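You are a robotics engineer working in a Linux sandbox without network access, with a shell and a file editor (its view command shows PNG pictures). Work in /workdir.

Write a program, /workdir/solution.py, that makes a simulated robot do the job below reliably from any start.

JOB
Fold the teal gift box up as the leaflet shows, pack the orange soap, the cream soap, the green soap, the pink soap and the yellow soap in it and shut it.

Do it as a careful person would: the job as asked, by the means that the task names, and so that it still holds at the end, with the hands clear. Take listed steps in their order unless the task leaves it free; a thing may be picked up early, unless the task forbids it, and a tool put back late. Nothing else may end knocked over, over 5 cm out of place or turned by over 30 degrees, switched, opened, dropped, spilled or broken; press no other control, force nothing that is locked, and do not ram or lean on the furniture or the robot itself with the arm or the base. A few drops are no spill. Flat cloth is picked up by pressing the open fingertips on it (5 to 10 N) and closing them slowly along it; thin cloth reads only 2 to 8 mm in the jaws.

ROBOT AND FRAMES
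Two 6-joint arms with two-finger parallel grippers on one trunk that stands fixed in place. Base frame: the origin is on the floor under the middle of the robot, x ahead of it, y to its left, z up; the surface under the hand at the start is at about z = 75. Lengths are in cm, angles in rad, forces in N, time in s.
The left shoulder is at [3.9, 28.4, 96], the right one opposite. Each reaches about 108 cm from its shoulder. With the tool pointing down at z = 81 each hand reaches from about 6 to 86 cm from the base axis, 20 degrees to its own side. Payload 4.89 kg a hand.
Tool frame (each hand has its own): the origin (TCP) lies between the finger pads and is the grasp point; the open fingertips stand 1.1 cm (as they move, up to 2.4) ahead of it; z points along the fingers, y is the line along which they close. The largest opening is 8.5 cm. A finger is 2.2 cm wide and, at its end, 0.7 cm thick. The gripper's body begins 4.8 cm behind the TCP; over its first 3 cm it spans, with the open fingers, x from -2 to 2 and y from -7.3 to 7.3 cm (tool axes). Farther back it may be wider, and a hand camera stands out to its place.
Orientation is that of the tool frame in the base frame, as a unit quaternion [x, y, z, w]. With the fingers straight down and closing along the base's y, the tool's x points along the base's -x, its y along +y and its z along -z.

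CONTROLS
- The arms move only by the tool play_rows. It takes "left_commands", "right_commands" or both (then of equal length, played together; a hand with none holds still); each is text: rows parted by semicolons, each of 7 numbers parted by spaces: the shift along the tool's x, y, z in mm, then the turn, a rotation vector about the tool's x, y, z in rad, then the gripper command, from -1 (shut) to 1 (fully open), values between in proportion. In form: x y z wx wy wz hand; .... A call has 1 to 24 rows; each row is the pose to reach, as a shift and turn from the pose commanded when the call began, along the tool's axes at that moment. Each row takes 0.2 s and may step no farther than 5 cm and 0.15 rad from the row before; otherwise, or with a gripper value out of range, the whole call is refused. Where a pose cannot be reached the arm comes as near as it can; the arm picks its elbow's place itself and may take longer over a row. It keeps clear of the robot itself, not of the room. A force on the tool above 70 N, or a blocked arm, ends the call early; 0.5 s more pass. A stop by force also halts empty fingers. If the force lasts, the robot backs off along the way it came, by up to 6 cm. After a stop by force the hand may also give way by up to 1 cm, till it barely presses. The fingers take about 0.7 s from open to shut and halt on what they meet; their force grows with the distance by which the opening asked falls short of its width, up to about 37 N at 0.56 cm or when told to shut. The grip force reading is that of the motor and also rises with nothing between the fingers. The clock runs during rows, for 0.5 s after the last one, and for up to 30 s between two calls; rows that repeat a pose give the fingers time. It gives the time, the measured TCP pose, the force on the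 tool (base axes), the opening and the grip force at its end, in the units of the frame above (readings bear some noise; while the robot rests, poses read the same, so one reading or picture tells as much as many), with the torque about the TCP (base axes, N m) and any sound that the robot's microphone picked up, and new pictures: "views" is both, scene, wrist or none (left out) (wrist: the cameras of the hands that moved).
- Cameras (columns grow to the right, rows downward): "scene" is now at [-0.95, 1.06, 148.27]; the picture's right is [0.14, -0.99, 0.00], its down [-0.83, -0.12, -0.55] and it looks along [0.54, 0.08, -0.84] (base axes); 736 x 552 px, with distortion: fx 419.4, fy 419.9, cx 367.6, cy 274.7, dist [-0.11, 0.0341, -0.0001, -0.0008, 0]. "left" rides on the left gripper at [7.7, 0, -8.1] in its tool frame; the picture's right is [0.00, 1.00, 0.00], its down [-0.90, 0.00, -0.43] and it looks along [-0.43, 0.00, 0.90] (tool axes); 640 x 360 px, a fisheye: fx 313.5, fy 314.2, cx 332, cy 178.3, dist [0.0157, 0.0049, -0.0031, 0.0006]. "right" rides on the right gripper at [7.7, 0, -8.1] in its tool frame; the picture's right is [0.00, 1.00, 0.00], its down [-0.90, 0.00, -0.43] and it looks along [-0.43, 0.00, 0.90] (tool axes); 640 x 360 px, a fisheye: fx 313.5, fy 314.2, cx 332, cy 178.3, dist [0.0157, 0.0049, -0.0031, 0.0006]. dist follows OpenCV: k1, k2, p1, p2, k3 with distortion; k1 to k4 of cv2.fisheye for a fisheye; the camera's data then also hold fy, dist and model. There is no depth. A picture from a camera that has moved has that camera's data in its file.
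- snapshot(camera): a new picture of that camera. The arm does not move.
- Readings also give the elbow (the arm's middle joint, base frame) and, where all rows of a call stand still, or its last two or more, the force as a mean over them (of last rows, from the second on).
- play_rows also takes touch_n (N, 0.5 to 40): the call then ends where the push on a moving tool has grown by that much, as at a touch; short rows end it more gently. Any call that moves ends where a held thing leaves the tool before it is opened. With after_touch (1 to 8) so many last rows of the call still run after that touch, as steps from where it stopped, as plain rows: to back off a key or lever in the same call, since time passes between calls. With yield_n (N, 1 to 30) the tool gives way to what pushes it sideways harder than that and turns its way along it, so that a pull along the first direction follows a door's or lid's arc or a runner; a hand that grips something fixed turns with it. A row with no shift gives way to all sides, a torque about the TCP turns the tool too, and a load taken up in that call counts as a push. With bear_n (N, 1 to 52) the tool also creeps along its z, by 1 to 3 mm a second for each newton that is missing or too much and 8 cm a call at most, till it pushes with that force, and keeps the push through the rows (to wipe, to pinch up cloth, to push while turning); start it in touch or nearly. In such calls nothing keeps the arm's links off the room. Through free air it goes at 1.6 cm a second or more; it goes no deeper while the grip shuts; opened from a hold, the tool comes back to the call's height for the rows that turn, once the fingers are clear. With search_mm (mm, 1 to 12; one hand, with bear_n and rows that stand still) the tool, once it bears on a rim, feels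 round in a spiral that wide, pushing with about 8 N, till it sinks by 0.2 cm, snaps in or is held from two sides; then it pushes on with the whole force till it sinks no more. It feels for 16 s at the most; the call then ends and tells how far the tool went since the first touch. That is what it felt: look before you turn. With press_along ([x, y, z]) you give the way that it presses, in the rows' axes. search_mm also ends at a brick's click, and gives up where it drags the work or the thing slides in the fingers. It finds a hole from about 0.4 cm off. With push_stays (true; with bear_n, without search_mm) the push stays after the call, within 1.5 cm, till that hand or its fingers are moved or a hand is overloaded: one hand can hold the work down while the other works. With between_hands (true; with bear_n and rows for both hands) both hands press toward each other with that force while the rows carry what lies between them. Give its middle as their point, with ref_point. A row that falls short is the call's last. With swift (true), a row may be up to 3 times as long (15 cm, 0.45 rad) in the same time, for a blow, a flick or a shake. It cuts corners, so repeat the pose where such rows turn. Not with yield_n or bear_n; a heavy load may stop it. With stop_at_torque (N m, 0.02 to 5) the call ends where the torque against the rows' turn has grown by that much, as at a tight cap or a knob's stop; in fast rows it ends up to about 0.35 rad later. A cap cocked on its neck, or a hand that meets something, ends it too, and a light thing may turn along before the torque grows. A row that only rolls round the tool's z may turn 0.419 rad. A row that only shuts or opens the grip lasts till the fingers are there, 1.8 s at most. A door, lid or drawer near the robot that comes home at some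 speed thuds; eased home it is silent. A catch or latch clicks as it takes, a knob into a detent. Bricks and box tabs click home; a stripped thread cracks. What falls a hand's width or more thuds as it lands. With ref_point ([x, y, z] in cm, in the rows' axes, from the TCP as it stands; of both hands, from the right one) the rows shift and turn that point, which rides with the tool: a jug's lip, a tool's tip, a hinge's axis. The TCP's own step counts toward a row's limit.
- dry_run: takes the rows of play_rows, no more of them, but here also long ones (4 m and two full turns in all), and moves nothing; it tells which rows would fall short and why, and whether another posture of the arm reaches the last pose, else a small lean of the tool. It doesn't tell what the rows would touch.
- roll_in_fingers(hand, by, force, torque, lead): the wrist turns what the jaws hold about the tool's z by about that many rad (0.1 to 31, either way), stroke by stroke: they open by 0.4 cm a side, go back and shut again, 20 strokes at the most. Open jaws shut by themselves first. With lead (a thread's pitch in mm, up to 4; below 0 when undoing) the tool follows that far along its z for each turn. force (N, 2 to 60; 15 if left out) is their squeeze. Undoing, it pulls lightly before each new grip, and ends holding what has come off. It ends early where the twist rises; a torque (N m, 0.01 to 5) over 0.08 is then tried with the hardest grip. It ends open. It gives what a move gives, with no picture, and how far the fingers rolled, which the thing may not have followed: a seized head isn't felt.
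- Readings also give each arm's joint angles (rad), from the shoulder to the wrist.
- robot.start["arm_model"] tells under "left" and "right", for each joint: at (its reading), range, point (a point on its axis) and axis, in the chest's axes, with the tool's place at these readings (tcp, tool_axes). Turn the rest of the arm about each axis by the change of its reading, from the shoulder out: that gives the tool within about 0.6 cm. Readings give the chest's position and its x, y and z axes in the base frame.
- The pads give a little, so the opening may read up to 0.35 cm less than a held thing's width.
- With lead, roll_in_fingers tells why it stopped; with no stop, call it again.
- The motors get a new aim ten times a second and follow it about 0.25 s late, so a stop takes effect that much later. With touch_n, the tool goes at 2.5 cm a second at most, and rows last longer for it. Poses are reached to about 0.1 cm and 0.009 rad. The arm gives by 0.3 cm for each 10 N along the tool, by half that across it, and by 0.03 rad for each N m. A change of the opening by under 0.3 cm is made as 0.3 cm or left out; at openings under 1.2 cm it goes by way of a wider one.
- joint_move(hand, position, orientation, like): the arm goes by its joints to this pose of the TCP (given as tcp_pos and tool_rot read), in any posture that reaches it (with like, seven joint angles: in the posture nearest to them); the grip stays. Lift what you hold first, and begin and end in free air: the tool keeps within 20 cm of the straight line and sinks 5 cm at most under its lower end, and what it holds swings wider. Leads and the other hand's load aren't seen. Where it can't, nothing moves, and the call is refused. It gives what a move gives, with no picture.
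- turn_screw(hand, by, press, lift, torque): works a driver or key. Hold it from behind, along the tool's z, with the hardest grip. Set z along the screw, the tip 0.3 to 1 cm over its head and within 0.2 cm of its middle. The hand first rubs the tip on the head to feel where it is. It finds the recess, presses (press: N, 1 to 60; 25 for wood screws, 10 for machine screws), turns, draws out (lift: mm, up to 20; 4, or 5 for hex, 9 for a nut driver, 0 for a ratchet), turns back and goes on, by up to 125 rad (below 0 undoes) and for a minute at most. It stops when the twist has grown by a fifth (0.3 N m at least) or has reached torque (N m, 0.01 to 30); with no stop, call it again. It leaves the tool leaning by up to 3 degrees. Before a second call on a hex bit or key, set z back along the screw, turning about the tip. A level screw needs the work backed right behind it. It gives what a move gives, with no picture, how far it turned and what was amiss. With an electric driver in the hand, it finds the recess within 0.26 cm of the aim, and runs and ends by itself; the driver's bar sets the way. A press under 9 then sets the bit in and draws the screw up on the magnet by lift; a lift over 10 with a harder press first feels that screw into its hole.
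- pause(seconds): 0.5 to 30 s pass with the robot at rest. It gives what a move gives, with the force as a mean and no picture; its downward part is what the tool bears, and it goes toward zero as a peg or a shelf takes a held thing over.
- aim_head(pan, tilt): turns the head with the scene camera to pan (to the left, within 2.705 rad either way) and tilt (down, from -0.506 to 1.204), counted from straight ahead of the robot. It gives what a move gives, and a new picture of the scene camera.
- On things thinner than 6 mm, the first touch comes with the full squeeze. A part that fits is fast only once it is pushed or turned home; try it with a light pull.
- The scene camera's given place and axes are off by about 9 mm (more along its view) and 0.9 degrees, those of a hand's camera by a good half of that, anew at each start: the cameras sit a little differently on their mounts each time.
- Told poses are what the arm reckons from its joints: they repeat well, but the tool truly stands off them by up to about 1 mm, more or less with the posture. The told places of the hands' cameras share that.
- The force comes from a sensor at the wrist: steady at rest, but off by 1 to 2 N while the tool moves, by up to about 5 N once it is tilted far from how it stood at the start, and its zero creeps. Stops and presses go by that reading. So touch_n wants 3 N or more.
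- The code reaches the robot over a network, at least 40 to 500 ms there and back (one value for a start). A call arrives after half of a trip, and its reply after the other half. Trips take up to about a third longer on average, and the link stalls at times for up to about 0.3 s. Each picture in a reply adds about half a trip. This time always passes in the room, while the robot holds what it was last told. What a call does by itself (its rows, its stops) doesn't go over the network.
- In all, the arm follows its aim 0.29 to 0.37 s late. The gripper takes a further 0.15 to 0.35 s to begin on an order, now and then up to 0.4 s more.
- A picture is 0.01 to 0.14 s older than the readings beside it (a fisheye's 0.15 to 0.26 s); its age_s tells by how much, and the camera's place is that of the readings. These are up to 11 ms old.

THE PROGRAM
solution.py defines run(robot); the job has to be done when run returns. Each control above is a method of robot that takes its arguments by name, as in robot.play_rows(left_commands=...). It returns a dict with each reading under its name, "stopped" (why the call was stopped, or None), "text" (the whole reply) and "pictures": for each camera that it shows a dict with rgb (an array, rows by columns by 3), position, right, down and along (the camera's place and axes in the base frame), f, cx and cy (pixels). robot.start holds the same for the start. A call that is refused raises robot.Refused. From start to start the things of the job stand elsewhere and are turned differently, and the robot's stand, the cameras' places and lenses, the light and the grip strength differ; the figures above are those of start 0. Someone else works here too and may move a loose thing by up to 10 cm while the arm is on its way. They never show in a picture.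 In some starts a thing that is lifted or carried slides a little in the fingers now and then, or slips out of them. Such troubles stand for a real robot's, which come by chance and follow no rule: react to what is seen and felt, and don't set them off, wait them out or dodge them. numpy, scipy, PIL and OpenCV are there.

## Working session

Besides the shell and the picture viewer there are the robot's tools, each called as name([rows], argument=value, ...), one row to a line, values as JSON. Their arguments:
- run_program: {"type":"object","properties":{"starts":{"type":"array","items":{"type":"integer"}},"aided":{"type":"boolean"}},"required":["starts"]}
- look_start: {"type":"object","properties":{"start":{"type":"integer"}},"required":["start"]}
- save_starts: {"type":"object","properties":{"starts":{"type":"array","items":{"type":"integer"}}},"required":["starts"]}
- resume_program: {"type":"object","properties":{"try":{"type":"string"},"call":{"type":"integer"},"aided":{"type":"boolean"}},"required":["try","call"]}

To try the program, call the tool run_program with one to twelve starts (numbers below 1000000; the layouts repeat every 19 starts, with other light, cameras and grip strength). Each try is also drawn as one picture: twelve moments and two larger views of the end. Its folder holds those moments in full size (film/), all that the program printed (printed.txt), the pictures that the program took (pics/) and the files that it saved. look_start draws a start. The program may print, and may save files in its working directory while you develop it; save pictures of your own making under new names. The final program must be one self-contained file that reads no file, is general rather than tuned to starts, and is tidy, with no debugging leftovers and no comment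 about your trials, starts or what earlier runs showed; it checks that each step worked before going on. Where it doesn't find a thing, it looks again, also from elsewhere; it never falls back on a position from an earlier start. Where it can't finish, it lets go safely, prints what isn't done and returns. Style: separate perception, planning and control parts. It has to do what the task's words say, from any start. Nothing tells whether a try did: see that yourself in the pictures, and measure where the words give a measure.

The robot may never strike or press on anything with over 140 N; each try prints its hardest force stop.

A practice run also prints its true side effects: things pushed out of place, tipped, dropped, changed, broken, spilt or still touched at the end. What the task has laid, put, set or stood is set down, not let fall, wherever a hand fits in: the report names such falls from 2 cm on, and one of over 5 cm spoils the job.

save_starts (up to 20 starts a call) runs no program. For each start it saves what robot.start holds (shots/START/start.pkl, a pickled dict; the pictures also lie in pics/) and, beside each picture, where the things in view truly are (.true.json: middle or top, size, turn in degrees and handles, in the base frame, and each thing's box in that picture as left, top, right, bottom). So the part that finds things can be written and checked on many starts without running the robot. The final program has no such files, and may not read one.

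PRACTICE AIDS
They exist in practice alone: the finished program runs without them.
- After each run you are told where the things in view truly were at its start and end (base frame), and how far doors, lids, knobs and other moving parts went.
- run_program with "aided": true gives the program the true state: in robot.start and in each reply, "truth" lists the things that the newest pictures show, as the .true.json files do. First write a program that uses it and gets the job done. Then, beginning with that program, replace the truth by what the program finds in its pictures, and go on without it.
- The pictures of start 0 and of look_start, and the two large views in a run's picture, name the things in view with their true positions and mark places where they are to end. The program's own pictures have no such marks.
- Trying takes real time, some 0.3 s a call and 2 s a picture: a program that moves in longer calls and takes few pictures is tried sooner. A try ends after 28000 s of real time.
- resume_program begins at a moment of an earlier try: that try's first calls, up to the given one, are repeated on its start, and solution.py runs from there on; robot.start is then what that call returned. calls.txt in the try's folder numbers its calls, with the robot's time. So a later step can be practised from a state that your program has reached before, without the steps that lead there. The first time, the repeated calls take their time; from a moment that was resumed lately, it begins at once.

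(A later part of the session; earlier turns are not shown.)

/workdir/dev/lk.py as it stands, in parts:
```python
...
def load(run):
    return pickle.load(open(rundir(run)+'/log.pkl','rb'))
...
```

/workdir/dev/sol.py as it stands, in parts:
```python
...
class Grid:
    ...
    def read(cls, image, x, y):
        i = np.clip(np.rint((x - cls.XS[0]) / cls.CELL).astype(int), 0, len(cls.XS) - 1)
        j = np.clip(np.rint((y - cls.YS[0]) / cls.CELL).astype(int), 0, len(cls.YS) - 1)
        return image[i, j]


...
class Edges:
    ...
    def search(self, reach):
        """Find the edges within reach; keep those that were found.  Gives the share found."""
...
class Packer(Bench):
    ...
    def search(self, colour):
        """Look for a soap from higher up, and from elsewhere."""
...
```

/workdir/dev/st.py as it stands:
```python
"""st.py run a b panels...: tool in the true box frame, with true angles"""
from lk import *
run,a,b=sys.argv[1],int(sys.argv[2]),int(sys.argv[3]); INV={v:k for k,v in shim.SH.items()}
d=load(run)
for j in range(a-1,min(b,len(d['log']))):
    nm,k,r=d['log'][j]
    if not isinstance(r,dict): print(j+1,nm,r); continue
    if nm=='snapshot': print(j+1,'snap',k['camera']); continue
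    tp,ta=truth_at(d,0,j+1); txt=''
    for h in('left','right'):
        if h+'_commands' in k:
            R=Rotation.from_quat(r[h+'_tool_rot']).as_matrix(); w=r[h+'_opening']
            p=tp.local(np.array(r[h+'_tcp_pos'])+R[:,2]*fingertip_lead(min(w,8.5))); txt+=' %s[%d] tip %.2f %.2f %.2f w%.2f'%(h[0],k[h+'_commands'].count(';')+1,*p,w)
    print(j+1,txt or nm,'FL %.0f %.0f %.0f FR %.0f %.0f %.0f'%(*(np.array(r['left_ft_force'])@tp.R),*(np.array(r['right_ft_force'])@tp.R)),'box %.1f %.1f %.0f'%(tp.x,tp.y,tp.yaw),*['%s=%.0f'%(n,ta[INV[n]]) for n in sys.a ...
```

```bash
cd /workdir/dev; for x in "28 132 151" "29 152 171" "32 125 143" "34 128 146" "35 126 144"; do set -- $x; echo "== $1"; python3 st.py 057_start$1 $2 $3 FW WT IW | cut -c1-150; done
```

```text
== 28
132  r[3] tip -0.19 -16.80 0.32 w4.52 FL -2 7 32 FR -1 -1 3 box 49.5 8.9 -75 FW=0 WT=0 IW=-0  
133  r[9] tip -0.16 -15.83 0.31 w4.72 FL -1 7 32 FR -2 -16 5 box 49.5 8.9 -75 FW=-0 WT=-0 IW=-0  
134  r[22] tip -0.19 -16.34 3.26 w4.48 FL -1 7 32 FR -0 1 -1 box 49.5 8.9 -75 FW=1 WT=3 IW=16  
135  r[8] tip -0.19 -15.98 1.24 w3.20 FL -2 6 33 FR -1 1 -2 box 49.5 8.9 -75 FW=1 WT=3 IW=16  
136  r[18] tip -0.04 -7.57 9.15 w3.25 FL -1 6 33 FR 0 -1 -2 box 49.5 8.9 -75 FW=71 WT=10 IW=26  
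137  r[10] tip -0.20 -18.94 5.15 w3.20 FL -1 6 33 FR -1 2 -2 box 49.5 8.9 -75 FW=25 WT=2 IW=14  
138  r[10] tip -0.18 -17.62 1.77 w0.00 FL -1 5 33 FR -1 2 -1 box 49.5 8.9 -75 FW=25 WT=2 IW=14  
139  r[11] tip 0.02 -9.12 7.52 w0.00 FL -1 5 33 FR -1 -0 -1 box 49.4 8.9 -75 FW=79 WT=7 IW=20  
140  r[24] tip -0.09 -6.43 6.06 w4.24 FL -1 5 33 FR 0 3 4 box 49.4 8.8 -75 FW=89 WT=40 IW=38  
141  r[6] tip -0.11 -6.79 6.00 w4.88 FL -1 4 33 FR -2 2 3 box 49.4 8.8 -75 FW=89 WT=41 IW=37  
142  r[24] tip -0.13 -6.70 3.17 w3.04 FL -1 5 33 FR 1 -8 11 box 49.4 8.8 -75 FW=91 WT=82 IW=49  
143  r[6] tip -0.13 -7.23 2.42 w2.00 FL -1 5 33 FR 0 -12 7 box 49.4 8.8 -75 FW=90 WT=96 IW=60  
144  r[24] tip -0.15 -7.25 1.11 w2.08 FL -1 4 33 FR 0 -1 9 box 49.4 8.8 -75 FW=89 WT=86 IW=77  
145  r[18] tip -0.15 -7.80 1.12 w0.92 FL -1 4 33 FR -0 -6 2 box 49.4 8.8 -75 FW=90 WT=72 IW=108  
146  l[3] tip -2.96 2.32 2.21 w0.00 FL -0 -1 1 FR -0 0 1 box 49.6 8.9 -76 FW=90 WT=72 IW=108  
147  l[14] tip -7.48 -7.76 6.57 w0.00 FL -0 1 0 FR -0 -1 1 box 49.6 8.9 -76 FW=90 WT=72 IW=108  
148  l[8] tip -7.57 -7.69 5.50 w0.00 FL -1 -2 25 FR -0 2 -1 box 49.6 8.8 -76 FW=90 WT=77 IW=104  
149  r[5] tip -0.06 -7.82 1.11 w1.56 FL -1 -0 24 FR -0 -0 0 box 49.6 8.8 -76 FW=90 WT=83 IW=96  click, click
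150  r[8] tip -0.05 -7.88 8.94 w3.04 FL -1 -0 23 FR -0 0 0 box 49.6 8.8 -76 FW=90 WT=83 IW=96  
151  l[4] tip -7.60 -7.76 8.38 w0.00 FL -0 1 -1 FR -1 0 0 box 49.6 8.8 -76 FW=89 WT=83 IW=96  
== 29
152  r[3] tip 0.06 -16.78 0.29 w4.51 FL 1 6 33 FR 0 0 2 box 52.5 15.0 -75 FW=0 WT=-0 IW=-0  
153  r[9] tip 0.06 -15.74 0.26 w4.84 FL 1 7 32 FR 3 -13 6 box 52.5 15.0 -75 FW=-0 WT=-0 IW=-0  
154  r[22] tip 0.11 -16.34 3.18 w4.51 FL 1 6 32 FR 0 1 1 box 52.5 15.0 -75 FW=1 WT=6 IW=14  
155  r[8] tip 0.04 -15.99 1.26 w3.23 FL 1 5 33 FR -0 1 0 box 52.5 15.0 -75 FW=1 WT=6 IW=14  
156  r[18] tip 0.06 -7.66 9.19 w3.28 FL 1 5 33 FR 0 -1 2 box 52.5 15.0 -75 FW=69 WT=12 IW=23  
157  r[10] tip 0.07 -18.84 5.20 w3.23 FL 1 5 33 FR -1 1 -0 box 52.4 15.0 -75 FW=24 WT=4 IW=12  
158  r[10] tip 0.05 -17.53 1.72 w0.00 FL 1 5 33 FR -0 1 1 box 52.4 15.0 -75 FW=24 WT=4 IW=12  
159  r[11] tip 0.06 -9.19 7.51 w0.00 FL 1 5 33 FR -2 -1 1 box 52.4 15.0 -75 FW=78 WT=9 IW=18  
160  r[24] tip 0.07 -6.56 6.12 w4.31 FL 0 5 33 FR -0 2 4 box 52.4 15.0 -75 FW=90 WT=42 IW=32  
161  r[6] tip 0.06 -6.92 6.02 w4.84 FL 0 5 33 FR 0 0 4 box 52.4 15.0 -75 FW=91 WT=42 IW=31  
162  r[24] tip 0.01 -6.52 3.01 w3.37 FL 0 4 33 FR 1 -0 6 box 52.4 15.0 -75 FW=90 WT=93 IW=33  
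163  r[6] tip 0.02 -6.84 2.71 w2.73 FL 0 4 33 FR 0 -2 8 box 52.4 15.0 -75 FW=90 WT=98 IW=41  
164  r[24] tip 0.06 -7.11 0.93 w2.31 FL -0 3 33 FR 0 5 4 box 52.4 15.0 -75 FW=89 WT=93 IW=68  
165  r[18] tip 0.09 -7.76 0.96 w0.92 FL 0 1 34 FR 1 -5 -6 box 52.3 15.0 -75 FW=90 WT=71 IW=109  
166  l[3] tip -2.98 2.43 2.28 w0.00 FL -0 -0 1 FR 0 -1 -1 box 52.5 15.0 -75 FW=90 WT=72 IW=108  
167  l[13] tip -7.33 -7.64 6.52 w0.00 FL -1 -0 0 FR -0 -1 -0 box 52.5 15.1 -75 FW=90 WT=72 IW=108  
168  l[8] tip -7.42 -7.56 5.52 w0.00 FL -2 -5 28 FR 1 1 -6 box 52.5 15.0 -75 FW=90 WT=75 IW=105  
169  r[5] tip 0.05 -7.79 1.16 w1.52 FL -2 -1 24 FR -0 -0 0 box 52.5 15.0 -75 FW=90 WT=90 IW=89  click, click
170  r[8] tip 0.03 -7.83 9.08 w3.04 FL -2 -1 23 FR 0 -0 1 box 52.5 15.0 -75 FW=90 WT=91 IW=88  
171  l[4] tip -7.47 -7.59 8.30 w0.00 FL -1 -0 -0 FR 0 0 0 box 52.4 15.0 -75 FW=89 WT=91 IW=88  
== 32
125  r[18] tip 0.05 -7.58 9.12 w3.25 FL -0 5 32 FR 0 -4 -0 box 49.2 11.9 -85 FW=70 WT=13 IW=22  
126  r[10] tip 0.02 -18.93 5.18 w3.19 FL 0 5 31 FR 1 -2 -1 box 49.2 11.9 -85 FW=25 WT=4 IW=11  
127  r[10] tip -0.06 -17.71 1.75 w0.00 FL -0 4 31 FR 1 -2 -1 box 49.2 11.9 -85 FW=25 WT=4 IW=11  
128  r[11] tip 0.10 -9.24 7.47 w0.00 FL -0 4 32 FR 1 -4 -1 box 49.2 11.9 -85 FW=78 WT=10 IW=17  
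129  r[24] tip 0.07 -6.63 6.08 w4.28 FL -0 4 32 FR 1 0 4 box 49.2 11.9 -85 FW=92 WT=42 IW=30  
130  r[6] tip 0.06 -6.99 5.99 w4.79 FL -0 4 31 FR -1 -0 4 box 49.2 11.9 -85 FW=91 WT=43 IW=30  
131  r[24] tip 0.09 -6.66 3.26 w3.39 FL -1 4 31 FR 1 -3 11 box 49.2 11.9 -85 FW=91 WT=36 IW=94  
132  r[6] tip 0.05 -6.99 2.62 w2.69 FL -1 4 32 FR 2 -3 8 box 49.2 11.9 -85 FW=90 WT=39 IW=106  
133  r[24] tip 0.01 -7.48 0.62 w1.76 FL 0 3 32 FR -1 1 -2 box 49.2 11.9 -85 FW=90 WT=45 IW=123  
134  r[18] tip 0.07 -7.89 0.80 w0.92 FL 0 2 32 FR -0 -4 -3 box 49.2 11.9 -85 FW=91 WT=58 IW=121  
135  l[3] tip -3.04 2.49 2.33 w0.00 FL -1 -1 -0 FR 0 -1 -0 box 49.3 11.9 -85 FW=90 WT=59 IW=120  
136  l[13] tip -7.47 -7.63 6.59 w0.00 FL -0 -1 -0 FR -0 -0 0 box 49.3 11.9 -85 FW=90 WT=59 IW=120  
137  l[8] tip -7.57 -7.50 5.69 w0.00 FL -0 -8 31 FR -1 2 -1 box 49.3 11.8 -85 FW=90 WT=60 IW=120  
138  r[5] tip 0.06 -7.91 1.09 w1.51 FL 1 -5 28 FR -0 -0 0 box 49.3 11.8 -86 FW=90 WT=69 IW=108  
139  l[1] tip -7.39 -7.56 5.62 w0.00 FL 2 -6 34 FR -1 0 0 box 49.3 11.8 -86 FW=90 WT=69 IW=108  
140  r[6] tip -0.02 -7.81 1.10 w0.92 FL 2 -6 34 FR -1 2 0 box 49.2 11.7 -86 FW=90 WT=71 IW=109  
141  r[5] tip -0.01 -7.80 1.10 w1.51 FL 2 -3 30 FR 0 -1 -0 box 49.2 11.7 -86 FW=90 WT=82 IW=97  click, click
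142  r[8] tip 0.03 -7.73 9.01 w3.00 FL 2 -3 30 FR 0 -1 -0 box 49.2 11.7 -86 FW=90 WT=84 IW=96  
143  l[4] tip -7.46 -7.62 8.47 w0.00 FL -1 -1 -1 FR 0 -1 -0 box 49.2 11.8 -86 FW=89 WT=84 IW=95  
== 34
128  r[18] tip 0.07 -7.72 9.17 w3.24 FL -2 5 30 FR -0 -3 1 box 48.0 18.0 -75 FW=68 WT=13 IW=25  
129  r[10] tip 0.08 -19.05 5.21 w3.24 FL -2 5 29 FR 1 0 -0 box 48.0 18.0 -75 FW=24 WT=4 IW=13  
130  r[10] tip 0.09 -17.72 1.79 w0.00 FL -2 4 30 FR 1 -1 -0 box 48.0 18.0 -75 FW=24 WT=4 IW=13  
131  r[11] tip 0.07 -9.38 7.52 w0.00 FL -2 4 30 FR 0 -2 -1 box 48.0 18.0 -75 FW=77 WT=10 IW=19  
132  r[24] tip 0.02 -6.73 6.05 w4.19 FL -2 4 30 FR 0 -1 3 box 48.0 18.0 -75 FW=92 WT=37 IW=34  
133  r[6] tip 0.03 -7.05 6.00 w4.81 FL -2 4 30 FR 1 -2 3 box 48.0 18.0 -75 FW=92 WT=38 IW=34  
134  r[24] tip 0.00 -6.70 3.17 w3.31 FL -2 4 30 FR 0 -1 8 box 48.0 18.0 -75 FW=91 WT=40 IW=90  
135  r[6] tip -0.03 -7.06 2.78 w2.68 FL -2 5 29 FR 2 -3 10 box 48.0 18.0 -75 FW=90 WT=39 IW=104  
136  r[24] tip 0.02 -7.45 0.61 w1.80 FL -2 3 30 FR -0 2 -4 box 47.9 18.0 -75 FW=90 WT=45 IW=122  
137  r[18] tip 0.05 -7.89 0.84 w0.92 FL -1 3 31 FR -0 -2 -8 box 47.9 18.0 -75 FW=91 WT=58 IW=121  
138  l[3] tip -2.92 2.45 2.51 w0.00 FL -1 1 -1 FR 0 0 -0 box 48.0 18.0 -75 FW=90 WT=59 IW=120  
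139  l[13] tip -7.50 -7.76 6.59 w0.00 FL -0 1 0 FR 0 -0 -0 box 48.0 18.0 -75 FW=90 WT=59 IW=120  
140  l[8] tip -7.60 -7.80 5.69 w0.00 FL -0 -5 34 FR 1 3 -7 box 48.1 17.9 -75 FW=90 WT=60 IW=120  
141  r[5] tip -0.13 -7.94 1.17 w1.51 FL 1 -3 30 FR 0 1 0 box 48.1 17.9 -75 FW=90 WT=69 IW=107  
142  l[1] tip -7.56 -7.71 5.58 w0.00 FL 3 -4 37 FR -0 1 -0 box 48.1 17.9 -75 FW=90 WT=69 IW=107  
143  r[6] tip -0.08 -7.91 1.18 w0.92 FL 3 -3 36 FR -0 3 2 box 48.1 17.8 -76 FW=90 WT=70 IW=110  
144  r[5] tip -0.04 -7.97 1.18 w1.51 FL 3 1 32 FR 0 -0 0 box 48.1 17.8 -76 FW=90 WT=83 IW=96  click, click
145  r[8] tip 0.04 -7.96 9.06 w3.01 FL 2 1 31 FR 0 -0 -0 box 48.1 17.9 -76 FW=90 WT=84 IW=95  
146  l[4] tip -7.48 -7.98 8.39 w0.00 FL -0 1 -1 FR 0 0 -0 box 48.1 17.9 -76 FW=89 WT=84 IW=95  
== 35
126  r[18] tip 0.00 -7.54 9.21 w3.28 FL 1 5 33 FR 2 -3 1 box 49.2 13.6 -90 FW=69 WT=14 IW=24  
127  r[10] tip 0.06 -18.95 5.24 w3.25 FL 1 5 33 FR 2 1 -1 box 49.2 13.6 -90 FW=24 WT=5 IW=12  
128  r[10] tip 0.03 -17.61 1.77 w0.00 FL 1 4 33 FR 2 -0 -1 box 49.2 13.6 -90 FW=24 WT=5 IW=12  
129  r[11] tip 0.02 -9.23 7.52 w0.00 FL 1 4 33 FR 1 -2 -1 box 49.2 13.6 -90 FW=77 WT=10 IW=19  
130  r[24] tip -0.06 -6.60 6.18 w4.24 FL 2 4 32 FR 0 1 4 box 49.2 13.6 -90 FW=91 WT=40 IW=33  
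131  r[6] tip -0.06 -6.89 6.10 w4.84 FL 1 4 32 FR 2 0 4 box 49.2 13.6 -90 FW=91 WT=40 IW=32  
132  r[24] tip -0.05 -6.59 3.15 w3.28 FL 1 4 33 FR 1 -1 7 box 49.2 13.6 -90 FW=91 WT=43 IW=87  
133  r[6] tip -0.06 -6.94 2.74 w2.60 FL 1 4 32 FR 2 -4 10 box 49.2 13.6 -90 FW=90 WT=42 IW=102  
134  r[24] tip -0.05 -7.43 0.68 w1.72 FL 1 3 33 FR -0 2 0 box 49.2 13.6 -90 FW=90 WT=45 IW=123  
135  r[18] tip -0.02 -7.85 0.88 w0.91 FL 1 3 33 FR -0 -3 -8 box 49.2 13.6 -90 FW=91 WT=58 IW=121  
136  l[3] tip -2.94 2.46 2.33 w0.00 FL -0 0 -1 FR 1 -1 -1 box 49.3 13.7 -90 FW=90 WT=59 IW=120  
137  l[13] tip -7.57 -7.71 6.61 w0.00 FL 1 0 1 FR 1 -1 -1 box 49.3 13.6 -90 FW=90 WT=59 IW=120  
138  l[8] tip -7.54 -7.46 5.72 w0.00 FL 1 -4 32 FR 3 1 -5 box 49.2 13.6 -90 FW=90 WT=60 IW=120  
139  r[5] tip -0.07 -7.76 1.20 w1.51 FL 2 -3 29 FR -0 1 0 box 49.2 13.6 -90 FW=90 WT=69 IW=106  
140  l[1] tip -7.52 -7.42 5.66 w0.00 FL 4 -4 35 FR -0 1 -0 box 49.2 13.6 -90 FW=90 WT=69 IW=106  
141  r[6] tip -0.06 -7.77 1.20 w0.91 FL 4 -3 34 FR 1 0 0 box 49.2 13.6 -90 FW=90 WT=71 IW=109  
142  r[5] tip -0.03 -7.80 1.22 w1.51 FL 4 -2 31 FR 0 -1 0 box 49.2 13.6 -90 FW=90 WT=81 IW=98  click, click
143  r[8] tip 0.01 -7.69 9.05 w2.99 FL 4 -2 31 FR 1 -1 -0 box 49.2 13.6 -90 FW=90 WT=82 IW=98  
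144  l[4] tip -7.58 -7.58 8.43 w0.00 FL 0 -0 0 FR 1 -1 -0 box 49.2 13.6 -90 FW=90 WT=82 IW=98  
```

```bash
cd /workdir; grep -l "held thing left" runs/*/trace.txt runs/*/printed.txt runs/*/calls.txt 2>/dev/null | tr '\n' ' '; echo; cd dev; python3 - <<'E'
from lk import *
d=load('057_start19'); r=d['log'][142][2]; print(r['text'][860:]); print(r['stopped']); print([k for k in r if not k.startswith(('left','right'))])
print(d['log'][141][1]); print(d['log'][142][1])
d=load('057_start29')
for i in (344,411): print(d['log'][i][2]['stopped'],d['log'][i][2].get('heard'), d['log'][i][2]['right_opening'])
E
python3 st.py 055_start4 118 134 FW WT IW | cut -c1-150;  sed -n '/pack cream/,/shut/p' ../runs/057_start29/trace.txt | cut -c1-150
```

```text
runs/053_start14/trace.txt runs/057_start19/trace.txt runs/057_start21/trace.txt runs/057_start25/trace.txt runs/057_start27/trace.txt runs/057_start29/trace.txt runs/057_start30/trace.txt runs/057_start36/trace.txt runs/057_start37/trace.txt runs/023_start4/printed.txt runs/053_start14/printed.txt 
head pan, tilt: [0.201, 1.0]
stopped in row 6 (right hand): the held thing left the tool; the commanded pose is now the measured one
stopped in row 6 (right hand): the held thing left the tool; the commanded pose is now the measured one
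['stopped', 'text', 'time', 'chest position', 'chest axes', 'head pan, tilt', 'stopped in row 6 (right hand)', 'truth', 'pictures']
{'right_commands': '0.00 -4.29 11.22 0.00000 0.00000 -0.00000 0.0588;0.00 -4.29 11.22 0.00000 0.00000 -0.00000 0.0588;0.00 -4.29 11.22 0.00000 0.00000 -0.00000 0.0588;0.00 -4.29 11.22 0.00000 0.00000 -0.00000 0.0588;0.00 -4.29 11.22 0.00000 0.00000 -0.00000 0.0588;0.00 -4.29 11.22 0.00000 0.00000 -0.00000 0.0588;0.00 -4.03 18.20 -0.04800 0.00000 0.00000 0.0101;0.00 -4.03 18.20 -0.04800 0.00000 0.00000 0.0101;0.00 -4.03 18.20 -0.04800 0.00000 0.00000 0.0101;0.00 -4.03 18.20 -0.04800 0.00000 0.00000 0.0101;0.00 -4.03 18.20 -0.04800 0.00000 0.00000 0.0101;0.00 -4.03 18.20 -0.04800 0.00000 0.00000 0.0101;0.00 -2.90 24.28 -0.09599 0.00000 0.00000 -0.0903;0.00 -2.90 24.28 -0.09599 0.00000 0.00000 -0.0903;0.00 -2.90 24.28 -0.09599 0.00000 0.00000 -0.0903;0.00 -2.90 24.28 -0.09599 0.00000 0.00000 -0.0903;0.00 -2.90 24.28 -0.09599 0.00000 0.00000 -0.0903;0.00 -2.90 24.28 -0.09599 0.00000 0.00000 -0.0903;0.00 -1.09 29.26 -0.14399 0.00000 0.00000 -0.2378;0.00 -1.09 29.26 -0.14399 0.00000 0.00000 -0.2378;0.00 -1.09 29.26 -0.14399 0.00000 0.00000 -0.2378;0.00 -1.09 29.26 -0.14399 0.00000 0.00000 -0.2378;0.00 -1.09 29.26 -0.14399 0.00000 0.00000 -0.2378;0.00 -1.09 29.26 -0.14399 0.00000 0.00000 -0.2378'}
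{'right_commands': '0.00 1.91 4.08 -0.04800 0.00000 0.00000 -0.4165;0.00 1.91 4.08 -0.04800 0.00000 0.00000 -0.4165;0.00 1.91 4.08 -0.04800 0.00000 0.00000 -0.4165;0.00 1.91 4.08 -0.04800 0.00000 0.00000 -0.4165;0.00 1.91 4.08 -0.04800 0.00000 0.00000 -0.4165;0.00 1.91 4.08 -0.04800 0.00000 0.00000 -0.4165'}
stopped in row 4 (right hand): the held thing left the tool; the commanded pose is now the measured one None 3.72
stopped in row 5 (right hand): the held thing left the tool; the commanded pose is now the measured one None 5.61
118  l[4] tip -2.96 3.11 1.56 w0.00 FL -1 -0 2 FR 0 -0 -0 box 52.5 7.5 -90 FW=0 WT=0 IW=-0  
119  l[6] tip -2.96 3.13 0.62 w0.00 FL -3 -9 33 FR -0 -0 0 box 52.5 7.5 -90 FW=0 WT=0 IW=-0  
120  l[2] tip -2.96 3.11 0.61 w0.00 FL 0 6 31 FR 0 -0 -0 box 52.5 7.5 -90 FW=0 WT=0 IW=-0  
121 snap right
122  r[5] tip -0.03 -17.13 9.43 w4.48 FL 0 6 31 FR -0 -1 -0 box 52.5 7.5 -90 FW=0 WT=0 IW=-0  
123  r[4] tip -0.05 -17.09 0.76 w4.48 FL 0 6 31 FR -1 -1 0 box 52.5 7.5 -90 FW=0 WT=0 IW=-0  
124  r[3] tip -0.05 -17.09 0.26 w4.52 FL 0 6 32 FR -0 -1 2 box 52.5 7.5 -90 FW=0 WT=0 IW=-0  
125  r[9] tip -0.05 -15.95 0.23 w4.68 FL 0 6 31 FR 1 -12 3 box 52.5 7.5 -90 FW=-0 WT=0 IW=-0  
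126  r[2] tip -0.05 -15.92 0.22 w4.68 FL 0 6 31 FR 1 -14 2 box 52.5 7.5 -90 FW=-0 WT=0 IW=-0  
127  r[22] tip 0.05 -16.69 3.22 w4.48 FL -0 6 31 FR -1 -0 -0 box 52.5 7.5 -90 FW=1 WT=7 IW=12  
128  r[8] tip -0.07 -16.30 1.25 w3.20 FL -0 6 31 FR -1 -1 0 box 52.5 7.5 -90 FW=1 WT=7 IW=12  
129  r[18] tip 0.00 -7.96 9.21 w3.20 FL -0 6 32 FR -2 -3 1 box 52.5 7.5 -90 FW=68 WT=15 IW=21  
130  r[10] tip -0.08 -19.25 5.20 w3.20 FL -1 6 31 FR -1 -0 0 box 52.5 7.5 -90 FW=25 WT=6 IW=10  
131  r[10] tip -0.04 -17.93 1.78 w0.00 FL -0 5 32 FR -1 -0 1 box 52.5 7.5 -90 FW=25 WT=6 IW=10  
132  r[11] tip 0.01 -9.54 7.53 w0.00 FL -0 5 32 FR -1 -3 0 box 52.5 7.5 -90 FW=76 WT=12 IW=16  
133  r[24] tip -0.02 -6.94 6.19 w4.28 FL -1 5 31 FR -1 1 5 box 52.5 7.5 -90 FW=91 WT=44 IW=27  
134  r[24] tip -0.00 -6.57 3.61 w3.92 FL -1 4 32 FR -0 -1 5 box 52.4 7.5 -90 FW=91 WT=74 IW=41  
[336] pack cream t=837
[339]   soap cream n1 h2.2 fit 0.04 err 0.20 0.06 -0.10 1 true [61.9, -6.8, 76.8] 79.0 tilt 0
[341]   soap cream n1 h2.2 fit 0.03 err 0.20 0.09 -0.12 1 true [61.9, -6.8, 76.8] 79.0 tilt 0
[345]   STOP stopped in row 4 (right hand): the held thing left the tool; the commanded pose 
[345] !! Trying again: stopped in row 4 (right hand): the held thing left the tool; the commanded pose is now the measured one
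[347]   soap cream n1 h2.2 fit 0.04 err 0.11 0.04 -0.17 0 true [61.9, -6.7, 76.8] 76.0 tilt 0
[349]   soap cream n1 h2.2 fit 0.03 err 0.13 0.00 -0.12 0 true [61.9, -6.7, 76.8] 76.0 tilt 0
[356]   soap cream n1 h2.2 fit 0.02 err 0.16 -0.18 -0.20 0 true [46.8, 21.9, 82.6] -11.0 tilt 0
[358]   STOP stopped in row 8 (right hand): the force on the tool changed by as much as was a
[362]   look sup 0.73 err 0.13 -0.07 0.0 WT=91(83) IW=88(97)
[363]   soap cream n1 h2.2 fit 0.08 err -0.31 -0.10 0.17 -1 true [46.8, 21.9, 76.4] -10.0 tilt 0
[363] pack green t=880
[366]   soap green n1 h2.2 fit 0.03 err 0.22 -0.16 -0.14 0 true [56.7, -16.2, 76.8] 81.0 tilt 0
[368]   soap green n1 h2.2 fit 0.03 err 0.24 -0.17 -0.11 -0 true [56.7, -16.2, 76.8] 81.0 tilt 0
[375]   soap green n1 h2.2 fit 0.02 err 0.13 -0.19 -0.15 0 true [40.9, 26.9, 82.6] 80.0 tilt 0
[377]   STOP stopped in row 8 (right hand): the force on the tool changed by as much as was a
[381]   look sup 0.60 err 0.07 -0.08 0.0 WT=91(83) IW=88(97)
[382]   soap green n1 h2.2 fit 0.03 err 0.15 -0.15 0.16 -0 true [40.9, 26.9, 76.4] 80.0 tilt 0
[382] pack pink t=910
[385]   soap pink n1 h2.2 fit 0.04 err 0.16 0.00 -0.09 0 true [54.0, -5.8, 76.8] 88.0 tilt 0
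[387]   soap pink n1 h2.2 fit 0.03 err 0.14 0.02 -0.11 0 true [54.0, -5.8, 76.8] 88.0 tilt 0
[394]   soap pink n1 h2.2 fit 0.13 err 0.15 -0.20 -0.17 -0 true [45.7, 15.9, 82.6] -10.0 tilt 0
[396]   STOP stopped in row 8 (right hand): the force on the tool changed by as much as was a
[400]   look sup 0.78 err 0.07 -0.06 -0.0 WT=91(83) IW=88(97) RB=91(84)
[401]   soap pink n1 h2.2 fit 0.08 err 0.13 -0.16 0.07 0 true [45.7, 15.9, 76.4] -10.0 tilt 0
[401] pack yellow t=940
[404]   soap yellow n1 h2.2 fit 0.04 err 0.26 -0.21 -0.25 0 true [48.8, -15.2, 76.8] 84.0 tilt 0
[406]   soap yellow n1 h2.2 fit 0.04 err 0.30 -0.17 -0.23 1 true [48.8, -15.2, 76.8] 84.0 tilt 0
[412]   STOP stopped in row 5 (right hand): the held thing left the tool; the commanded pose 
[412] !! Trying again: stopped in row 5 (right hand): the held thing left the tool; the commanded pose is now the measured one
[414]   soap yellow n1 h2.2 fit 0.05 err 0.06 -0.16 0.20 -0 true [37.5, 7.1, 76.1] 79.0 tilt 0
[416]   soap yellow n1 h2.2 fit 0.04 err 0.04 -0.19 0.10 -1 true [37.5, 7.1, 76.1] 79.0 tilt 0
[418]   STOP stopped in row 5 (right hand): the force on the tool changed by as much as was a
[422]   soap yellow n1 h2.2 fit 0.04 err 0.12 -0.20 -0.02 0 true [39.7, 19.2, 81.9] 80.0 tilt 0
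[424]   STOP stopped in row 8 (right hand): the force on the tool changed by as much as was a
[428]   look sup 0.78 err 0.03 -0.07 -0.1 WT=91(83) IW=88(97) RB=91(85)
[429]   soap yellow n1 h2.2 fit 0.03 err 0.28 -0.19 0.17 1 true [39.7, 19.2, 76.4] 80.0 tilt 0
[429] shut t=981
```

```bash
cd /workdir; cat > dev/an.py <<'E'
"""an.py runs: odd looks, retries and step times"""
import sys,re
for run in sys.argv[1:]:
    print('==',run); step=''
    for l in open(f'/workdir/runs/{run}/trace.txt').read().split('\n'):
        m=re.match(r'\[(\d+)\] (\w.*) t=',l)
        if m: step=m.group(2)
        m=re.search(r'look sup (\S+) err (\S+) (\S+) (\S+)',l); odd=[]
        if m:
            s,a,b,c=map(float,m.groups())
            if s<.4 or abs(a)>.33 or abs(b)>.33 or abs(c)>1.6: odd.append(m.group(0))
            odd+=['%s=%s(%s)'%x for x in re.findall(r'(\w+)=(-?\d+)\((-?\d+)\)',l) if abs(int(x[1])-int(x[2]))>10]
        m=re.search(r'soap (\w+) n\d+ h(\S+) fit (\S+) err (\S+) (\S+) (\S+) (\S+)',l)
        if m and (m.group(2)!='2.2' or max(abs(float(m.group(k))) for k in(4,5))>.45 or abs(float(m.group(7)))>4): odd.append(l[6:120])
        if 'NONE' in l or '!!' in l or 'CAP' in l or 'Error' in l or 'FAILED' in l or 'STOP' in l and 'changed by as much' not in l: odd.append(l[6:130])
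        if odd: print(' ',l.split(']')[0]+']',step,':',*odd)
E
python3 dev/an.py 057_start{28,29,32,34,35}; python3 dev/an.py 057_start{21,27} | grep -v roll_front;  python3 dev/an.py 057_start{19,25,30,36,37} | grep -v roll_front; sed -n '/raise_back/,/pack orange/p;/shut t/,$p' runs/057_start32/trace.txt | cut -c1-140
```

```text
== 057_start28
  [46] fold_side 1 : RF=-13(-25)
  [52] fold_side -1 : look sup 0.80 err 0.04 -0.35 0.2
  [384] shut : !! The box is folded, packed and shut.
== 057_start29
  [345] pack cream :   STOP stopped in row 4 (right hand): the held thing left the tool; the commanded pose 
  [345] pack cream : !! Trying again: stopped in row 4 (right hand): the held thing left the tool; the commanded pose is now the measured one
  [412] pack yellow :   STOP stopped in row 5 (right hand): the held thing left the tool; the commanded pose 
  [412] pack yellow : !! Trying again: stopped in row 5 (right hand): the held thing left the tool; the commanded pose is now the measured one
  [455] shut : !! The box is folded, packed and shut.
== 057_start32
  [382] shut : !! The box is folded, packed and shut.
== 057_start34
  [385] shut : LID=63(25)
  [397] shut : !! The box is folded, packed and shut.
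== 057_start35
  [386] shut : LID=62(90)
  [398] shut : !! The box is folded, packed and shut.
== 057_start21
  [248] raise_back : look sup 0.29 err 0.02 -0.25 -0.5 BW=30(70)
  [272] fold_wings : FLAP=20(35)
  [283] fold_wings : FLAP=20(34)
  [286] fold_wings : FLAP=20(33)
  [293] fold_wings : FLAP=20(32)
  [304] fold_wings : FLAP=20(31)
  [459] shut : LID=63(41)
  [471] shut : FLAP=88(66)
  [471] shut : !! The box is folded, packed and shut.
== 057_start27
  [46] fold_side 1 : RF=-13(-24)
  [49] fold_side 1 : RF=-13(-24)
  [55] fold_side 1 : RF=-13(-24)
  [246] raise_back : look sup 0.35 err 0.12 -0.24 -0.3
  [448] shut : !! The box is folded, packed and shut.
== 057_start19
  [64] fold_side 1 : look sup 0.85 err -0.06 -0.37 0.6
  [75] fold_side 1 : look sup 0.85 err 0.01 -0.35 0.7
  [77] fold_side 1 : look sup 0.85 err 0.02 -0.35 0.7
== 057_start25
  [64] fold_side -1 : LF=-13(-29)
== 057_start30
== 057_start36
== 057_start37
[146] raise_back t=411
[146]   slide 1 (49 12 -86) (39 8 -80)
[149]   look sup 0.80 err 0.04 -0.02 -0.3
[155]   look sup 0.77 err -0.04 -0.03 -0.7
[161]   look sup 0.64 err -0.04 -0.02 -0.2
[172]   look sup 0.49 err -0.02 0.02 0.3 BW=30(33)
[181]   look sup 0.71 err -0.18 0.01 -0.4 BW=2(3)
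[181] fold_wings t=508
[188]   look sup 0.73 err -0.22 0.03 -0.5 FLAP=21(16)
[199]   look sup 0.72 err -0.20 0.03 -0.4 FLAP=21(17) LW=49(50)
[202]   look sup 0.76 err 0.02 0.13 -0.7 FLAP=21(16)
[202]   slide 1 (39 8 -81) (38 20 -95)
[204]   look sup 0.70 err -0.06 0.04 -0.7
[210]   look sup 0.76 err -0.09 0.02 -0.3
[217]   look sup 0.75 err -0.02 0.16 -0.3 FL=3(2) FLAP=21(17)
[228]   look sup 0.78 err -0.03 0.11 -0.3 RW=49(50)
[231]   look sup 0.74 err -0.20 -0.07 -0.3 FL=0(0)
[231] fold_flap t=620
[237]   look sup 0.44 err -0.17 0.02 0.0 FL=4(3)
[244]   look sup 0.44 err -0.15 0.19 -0.0 FLAP=84(88)
[247]   look sup 0.68 err -0.08 0.05 -0.4 FL=0(0)
[247] stand_lid t=665
[249]   look sup 0.69 err -0.06 0.10 -0.5
[260]   look sup 0.61 err -0.02 0.05 0.2
[260]   slide 1 (37 20 -95) (46 24 -110)
[263]   look sup 0.65 err -0.04 0.01 0.2 BW=40(39) LID=3(4)
[269]   look sup 0.80 err -0.15 -0.02 -0.2
[269] pack orange t=726
[356] shut t=880
[360]   look sup 0.64 err -0.05 -0.04 -0.3
[370]   look sup 0.46 err -0.03 0.06 0.3 RW=88(89) LID=62(64)
[382]   look sup 0.71 err -0.00 0.14 -0.3 RW=88(82) LW=88(82) LID=92(89)
[382] !! The box is folded, packed and shut.
```

View /workdir/runs/057_start29/film.png

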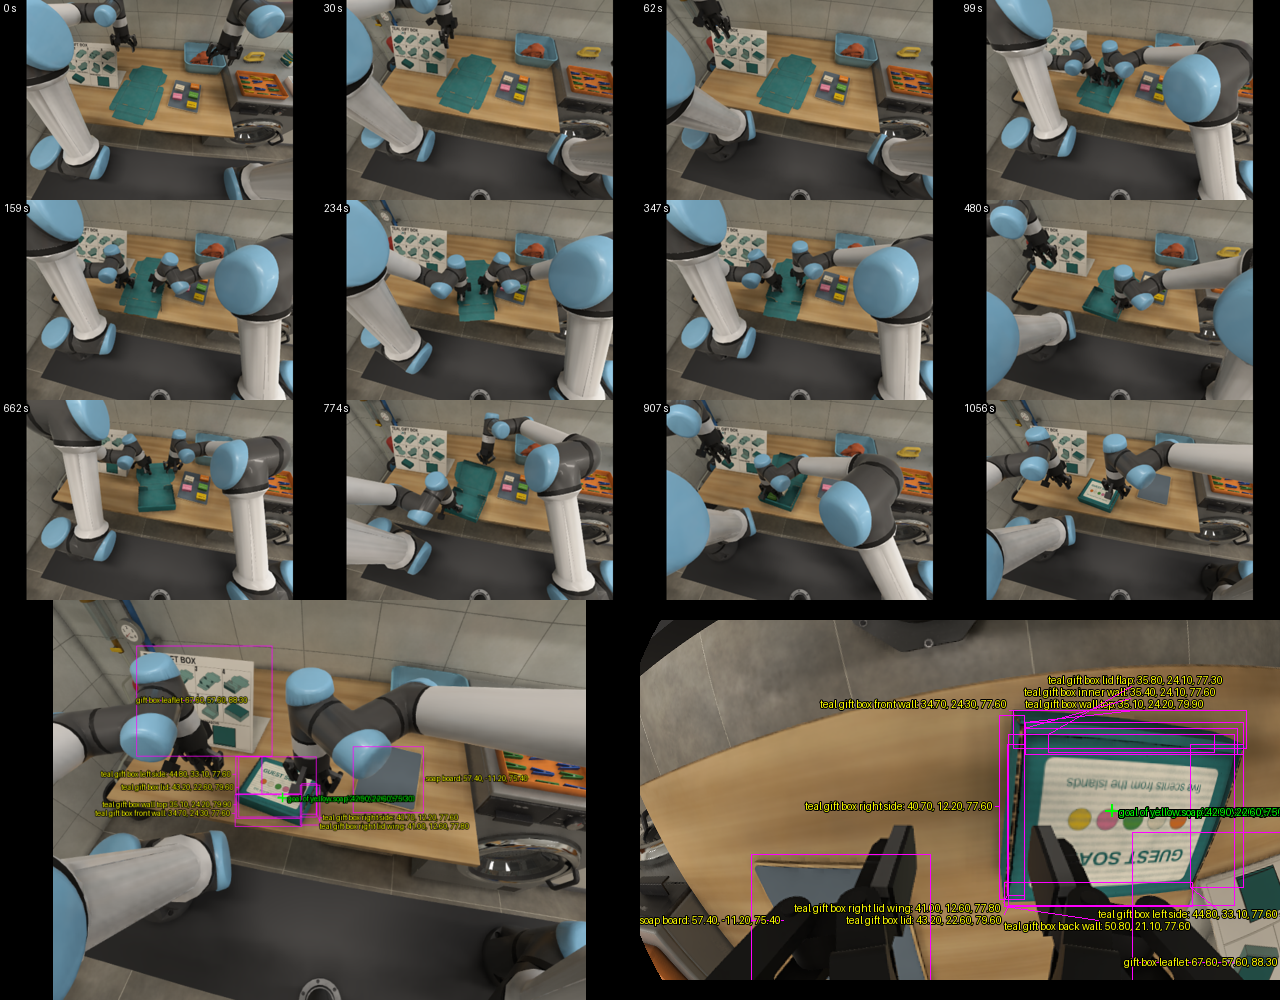

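```bash
cd /workdir; wc -l src/*.py; cat src/e_control.py
```

```text
  160 src/a_model.py
  261 src/b_perception.py
  212 src/c_things.py
  459 src/d_planning.py
  124 src/e_control.py
  684 src/f_job.py
 1900 total


# ======================================================================================================
# Control
# ======================================================================================================

class Stopped(Failure):
    """A move was ended by a touch, by a force, or by the loss of what the hand held."""


class OutOfReach(Failure):
    """A move ended short of its goal."""


class Hands:
    """Moves the two hands along poses in the base frame.  A side is -1 (left) or 1 (right)."""
    ROWS = 24

    def __init__(self, robot):
        self.robot, self.reply, self.heard = robot, robot.start, ''
        chest = np.array(robot.start['chest position'])
        self.arms = {s: Arm(robot.start['arm_model'][name], chest) for s, name in HANDS.items()}
        self.aim = {s: self.measured(s) for s in HANDS}
        self.zero = {s: np.zeros(3) for s in HANDS}

    def reading(self, side, name):
        return np.array(self.reply[f'{HANDS[side]}_{name}'], float)

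    def measured(self, side):
        return Pose(self.reading(side, 'tcp_pos'), Rotation.from_quat(self.reading(side, 'tool_rot')).as_matrix(),
                    min(8.5, float(self.reading(side, 'opening'))))

    def force(self, side):
        return self.reading(side, 'ft_force') - self.zero[side]

    def astray(self, side):
        """How far the hand is from where it was sent, in cm; a turn counts as 10 cm for each rad."""
        now, aim = self.measured(side), self.aim[side]
        return max(np.linalg.norm(now.p - aim.p), 10 * Rotation.from_matrix(now.R.T @ aim.R).magnitude())

    def tare(self, side):
        """In free air: take the force as zero, and the hand to be where it reads."""
        self.zero[side] = self.reading(side, 'ft_force')
        if self.astray(side) > 0.15:
            self.resync(side)

    def resync(self, side):
        self.aim[side] = self.measured(side)._replace(gap=self.aim[side].gap)

    def take(self, reply):
        self.reply = reply
        self.heard += str(reply.get('heard') or '')

    def wait(self, seconds):
        self.take(self.robot.pause(seconds=seconds))

    def rows(self, side, poses):
        p, R, _ = self.aim[side]
        return ';'.join('%.2f %.2f %.2f %.5f %.5f %.5f %.4f' % (
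            *((pose.p - p) @ R * 10), *Rotation.from_matrix(R.T @ pose.R).as_rotvec(),
            np.clip(pose.gap / 4.25 - 1, -1, 1)) for pose in poses)

    def play(self, paths, touch=None):
        """Play paths of equal length, one row a pose."""
        options = {'touch_n': touch} if touch else {}
        for first in range(0, len(next(iter(paths.values()))), self.ROWS):
            parts = {s: path[first:first + self.ROWS] for s, path in paths.items()}
            commands = {HANDS[s] + '_commands': self.rows(s, part) for s, part in parts.items()}
            try:
                self.take(self.robot.play_rows(**commands, **options))
            except self.robot.Refused as refusal:
                raise Failure(f'a move was refused: {refusal}') from refusal
            self.aim.update({s: part[-1] for s, part in parts.items()})
            short = any('out of reach' in key for key in self.reply) and max(map(self.astray, paths)) > 0.4
            if self.reply['stopped'] or short:
                for side in paths:
                    self.resync(side)
                raise Stopped(self.reply['stopped']) if self.reply['stopped'] else OutOfReach('a pose is out of reach')

    def follow(self, waypoints, step=4.0, touch=None):
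        """Go straight from waypoint to waypoint, with both hands in step if both have waypoints."""
        paths = {s: [self.aim[s]] for s in waypoints}
        for goals in zip(*waypoints.values()):
            legs = [(path[-1], goal) for path, goal in zip(paths.values(), goals)]
            turns = [Rotation.from_matrix(a.R.T @ b.R).as_rotvec() for a, b in legs]
            count = math.ceil(max(1, *[np.linalg.norm(b.p - a.p) / step for a, b in legs],
                                  *[np.linalg.norm(w) / 0.14 for w in turns]))
            for path, (a, b), w in zip(paths.values(), legs, turns):
                path += [Pose(a.p + (b.p - a.p) * k, a.R @ Rotation.from_rotvec(w * k).as_matrix(), b.gap)
                         for k in np.arange(1, count + 1) / count]
        self.play({s: path[1:] for s, path in paths.items()}, touch)

    def go(self, side, poses, step=4.0, touch=None):
        self.follow({side: poses}, step, touch)

    def touches(self, side, poses, force, step=0.5):
        """Go on till something is touched; False if nothing was."""
        try:
            self.go(side, poses, step, force)
        except Stopped:
            return True
        return False

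    def travel(self, side, goal, height):
        """Rise to the height, cross over while turning the way that the wrist allows, and come down.

        The hand ends as near to the goal as the arm reaches.
        """
        start, arm = self.aim[side], self.arms[side]
        goal = arm.within(goal)
        over = [shifted(pose, Z * max(0.0, height - pose.p[2])) for pose in (start, goal)]
        roll = arm.roll(goal.p, goal.R) - arm.roll(start.p, start.R)
        if abs(roll) > 120:
            over.insert(1, Pose((over[0].p + over[1].p) / 2, start.R @ turn(Z, -roll / 2), goal.gap))
        for _ in range(2):
            with suppress(OutOfReach):
                return self.go(side, [arm.within(pose) for pose in over] + [goal])
            over = over[-1:]

    def rise(self, side, height):
        self.travel(side, shifted(self.aim[side], Z * max(0.0, height - self.aim[side].p[2])), 0)

    def balls(self):
        return [ball for s, arm in self.arms.items() for ball in arm.whole(self.measured(s))]
```

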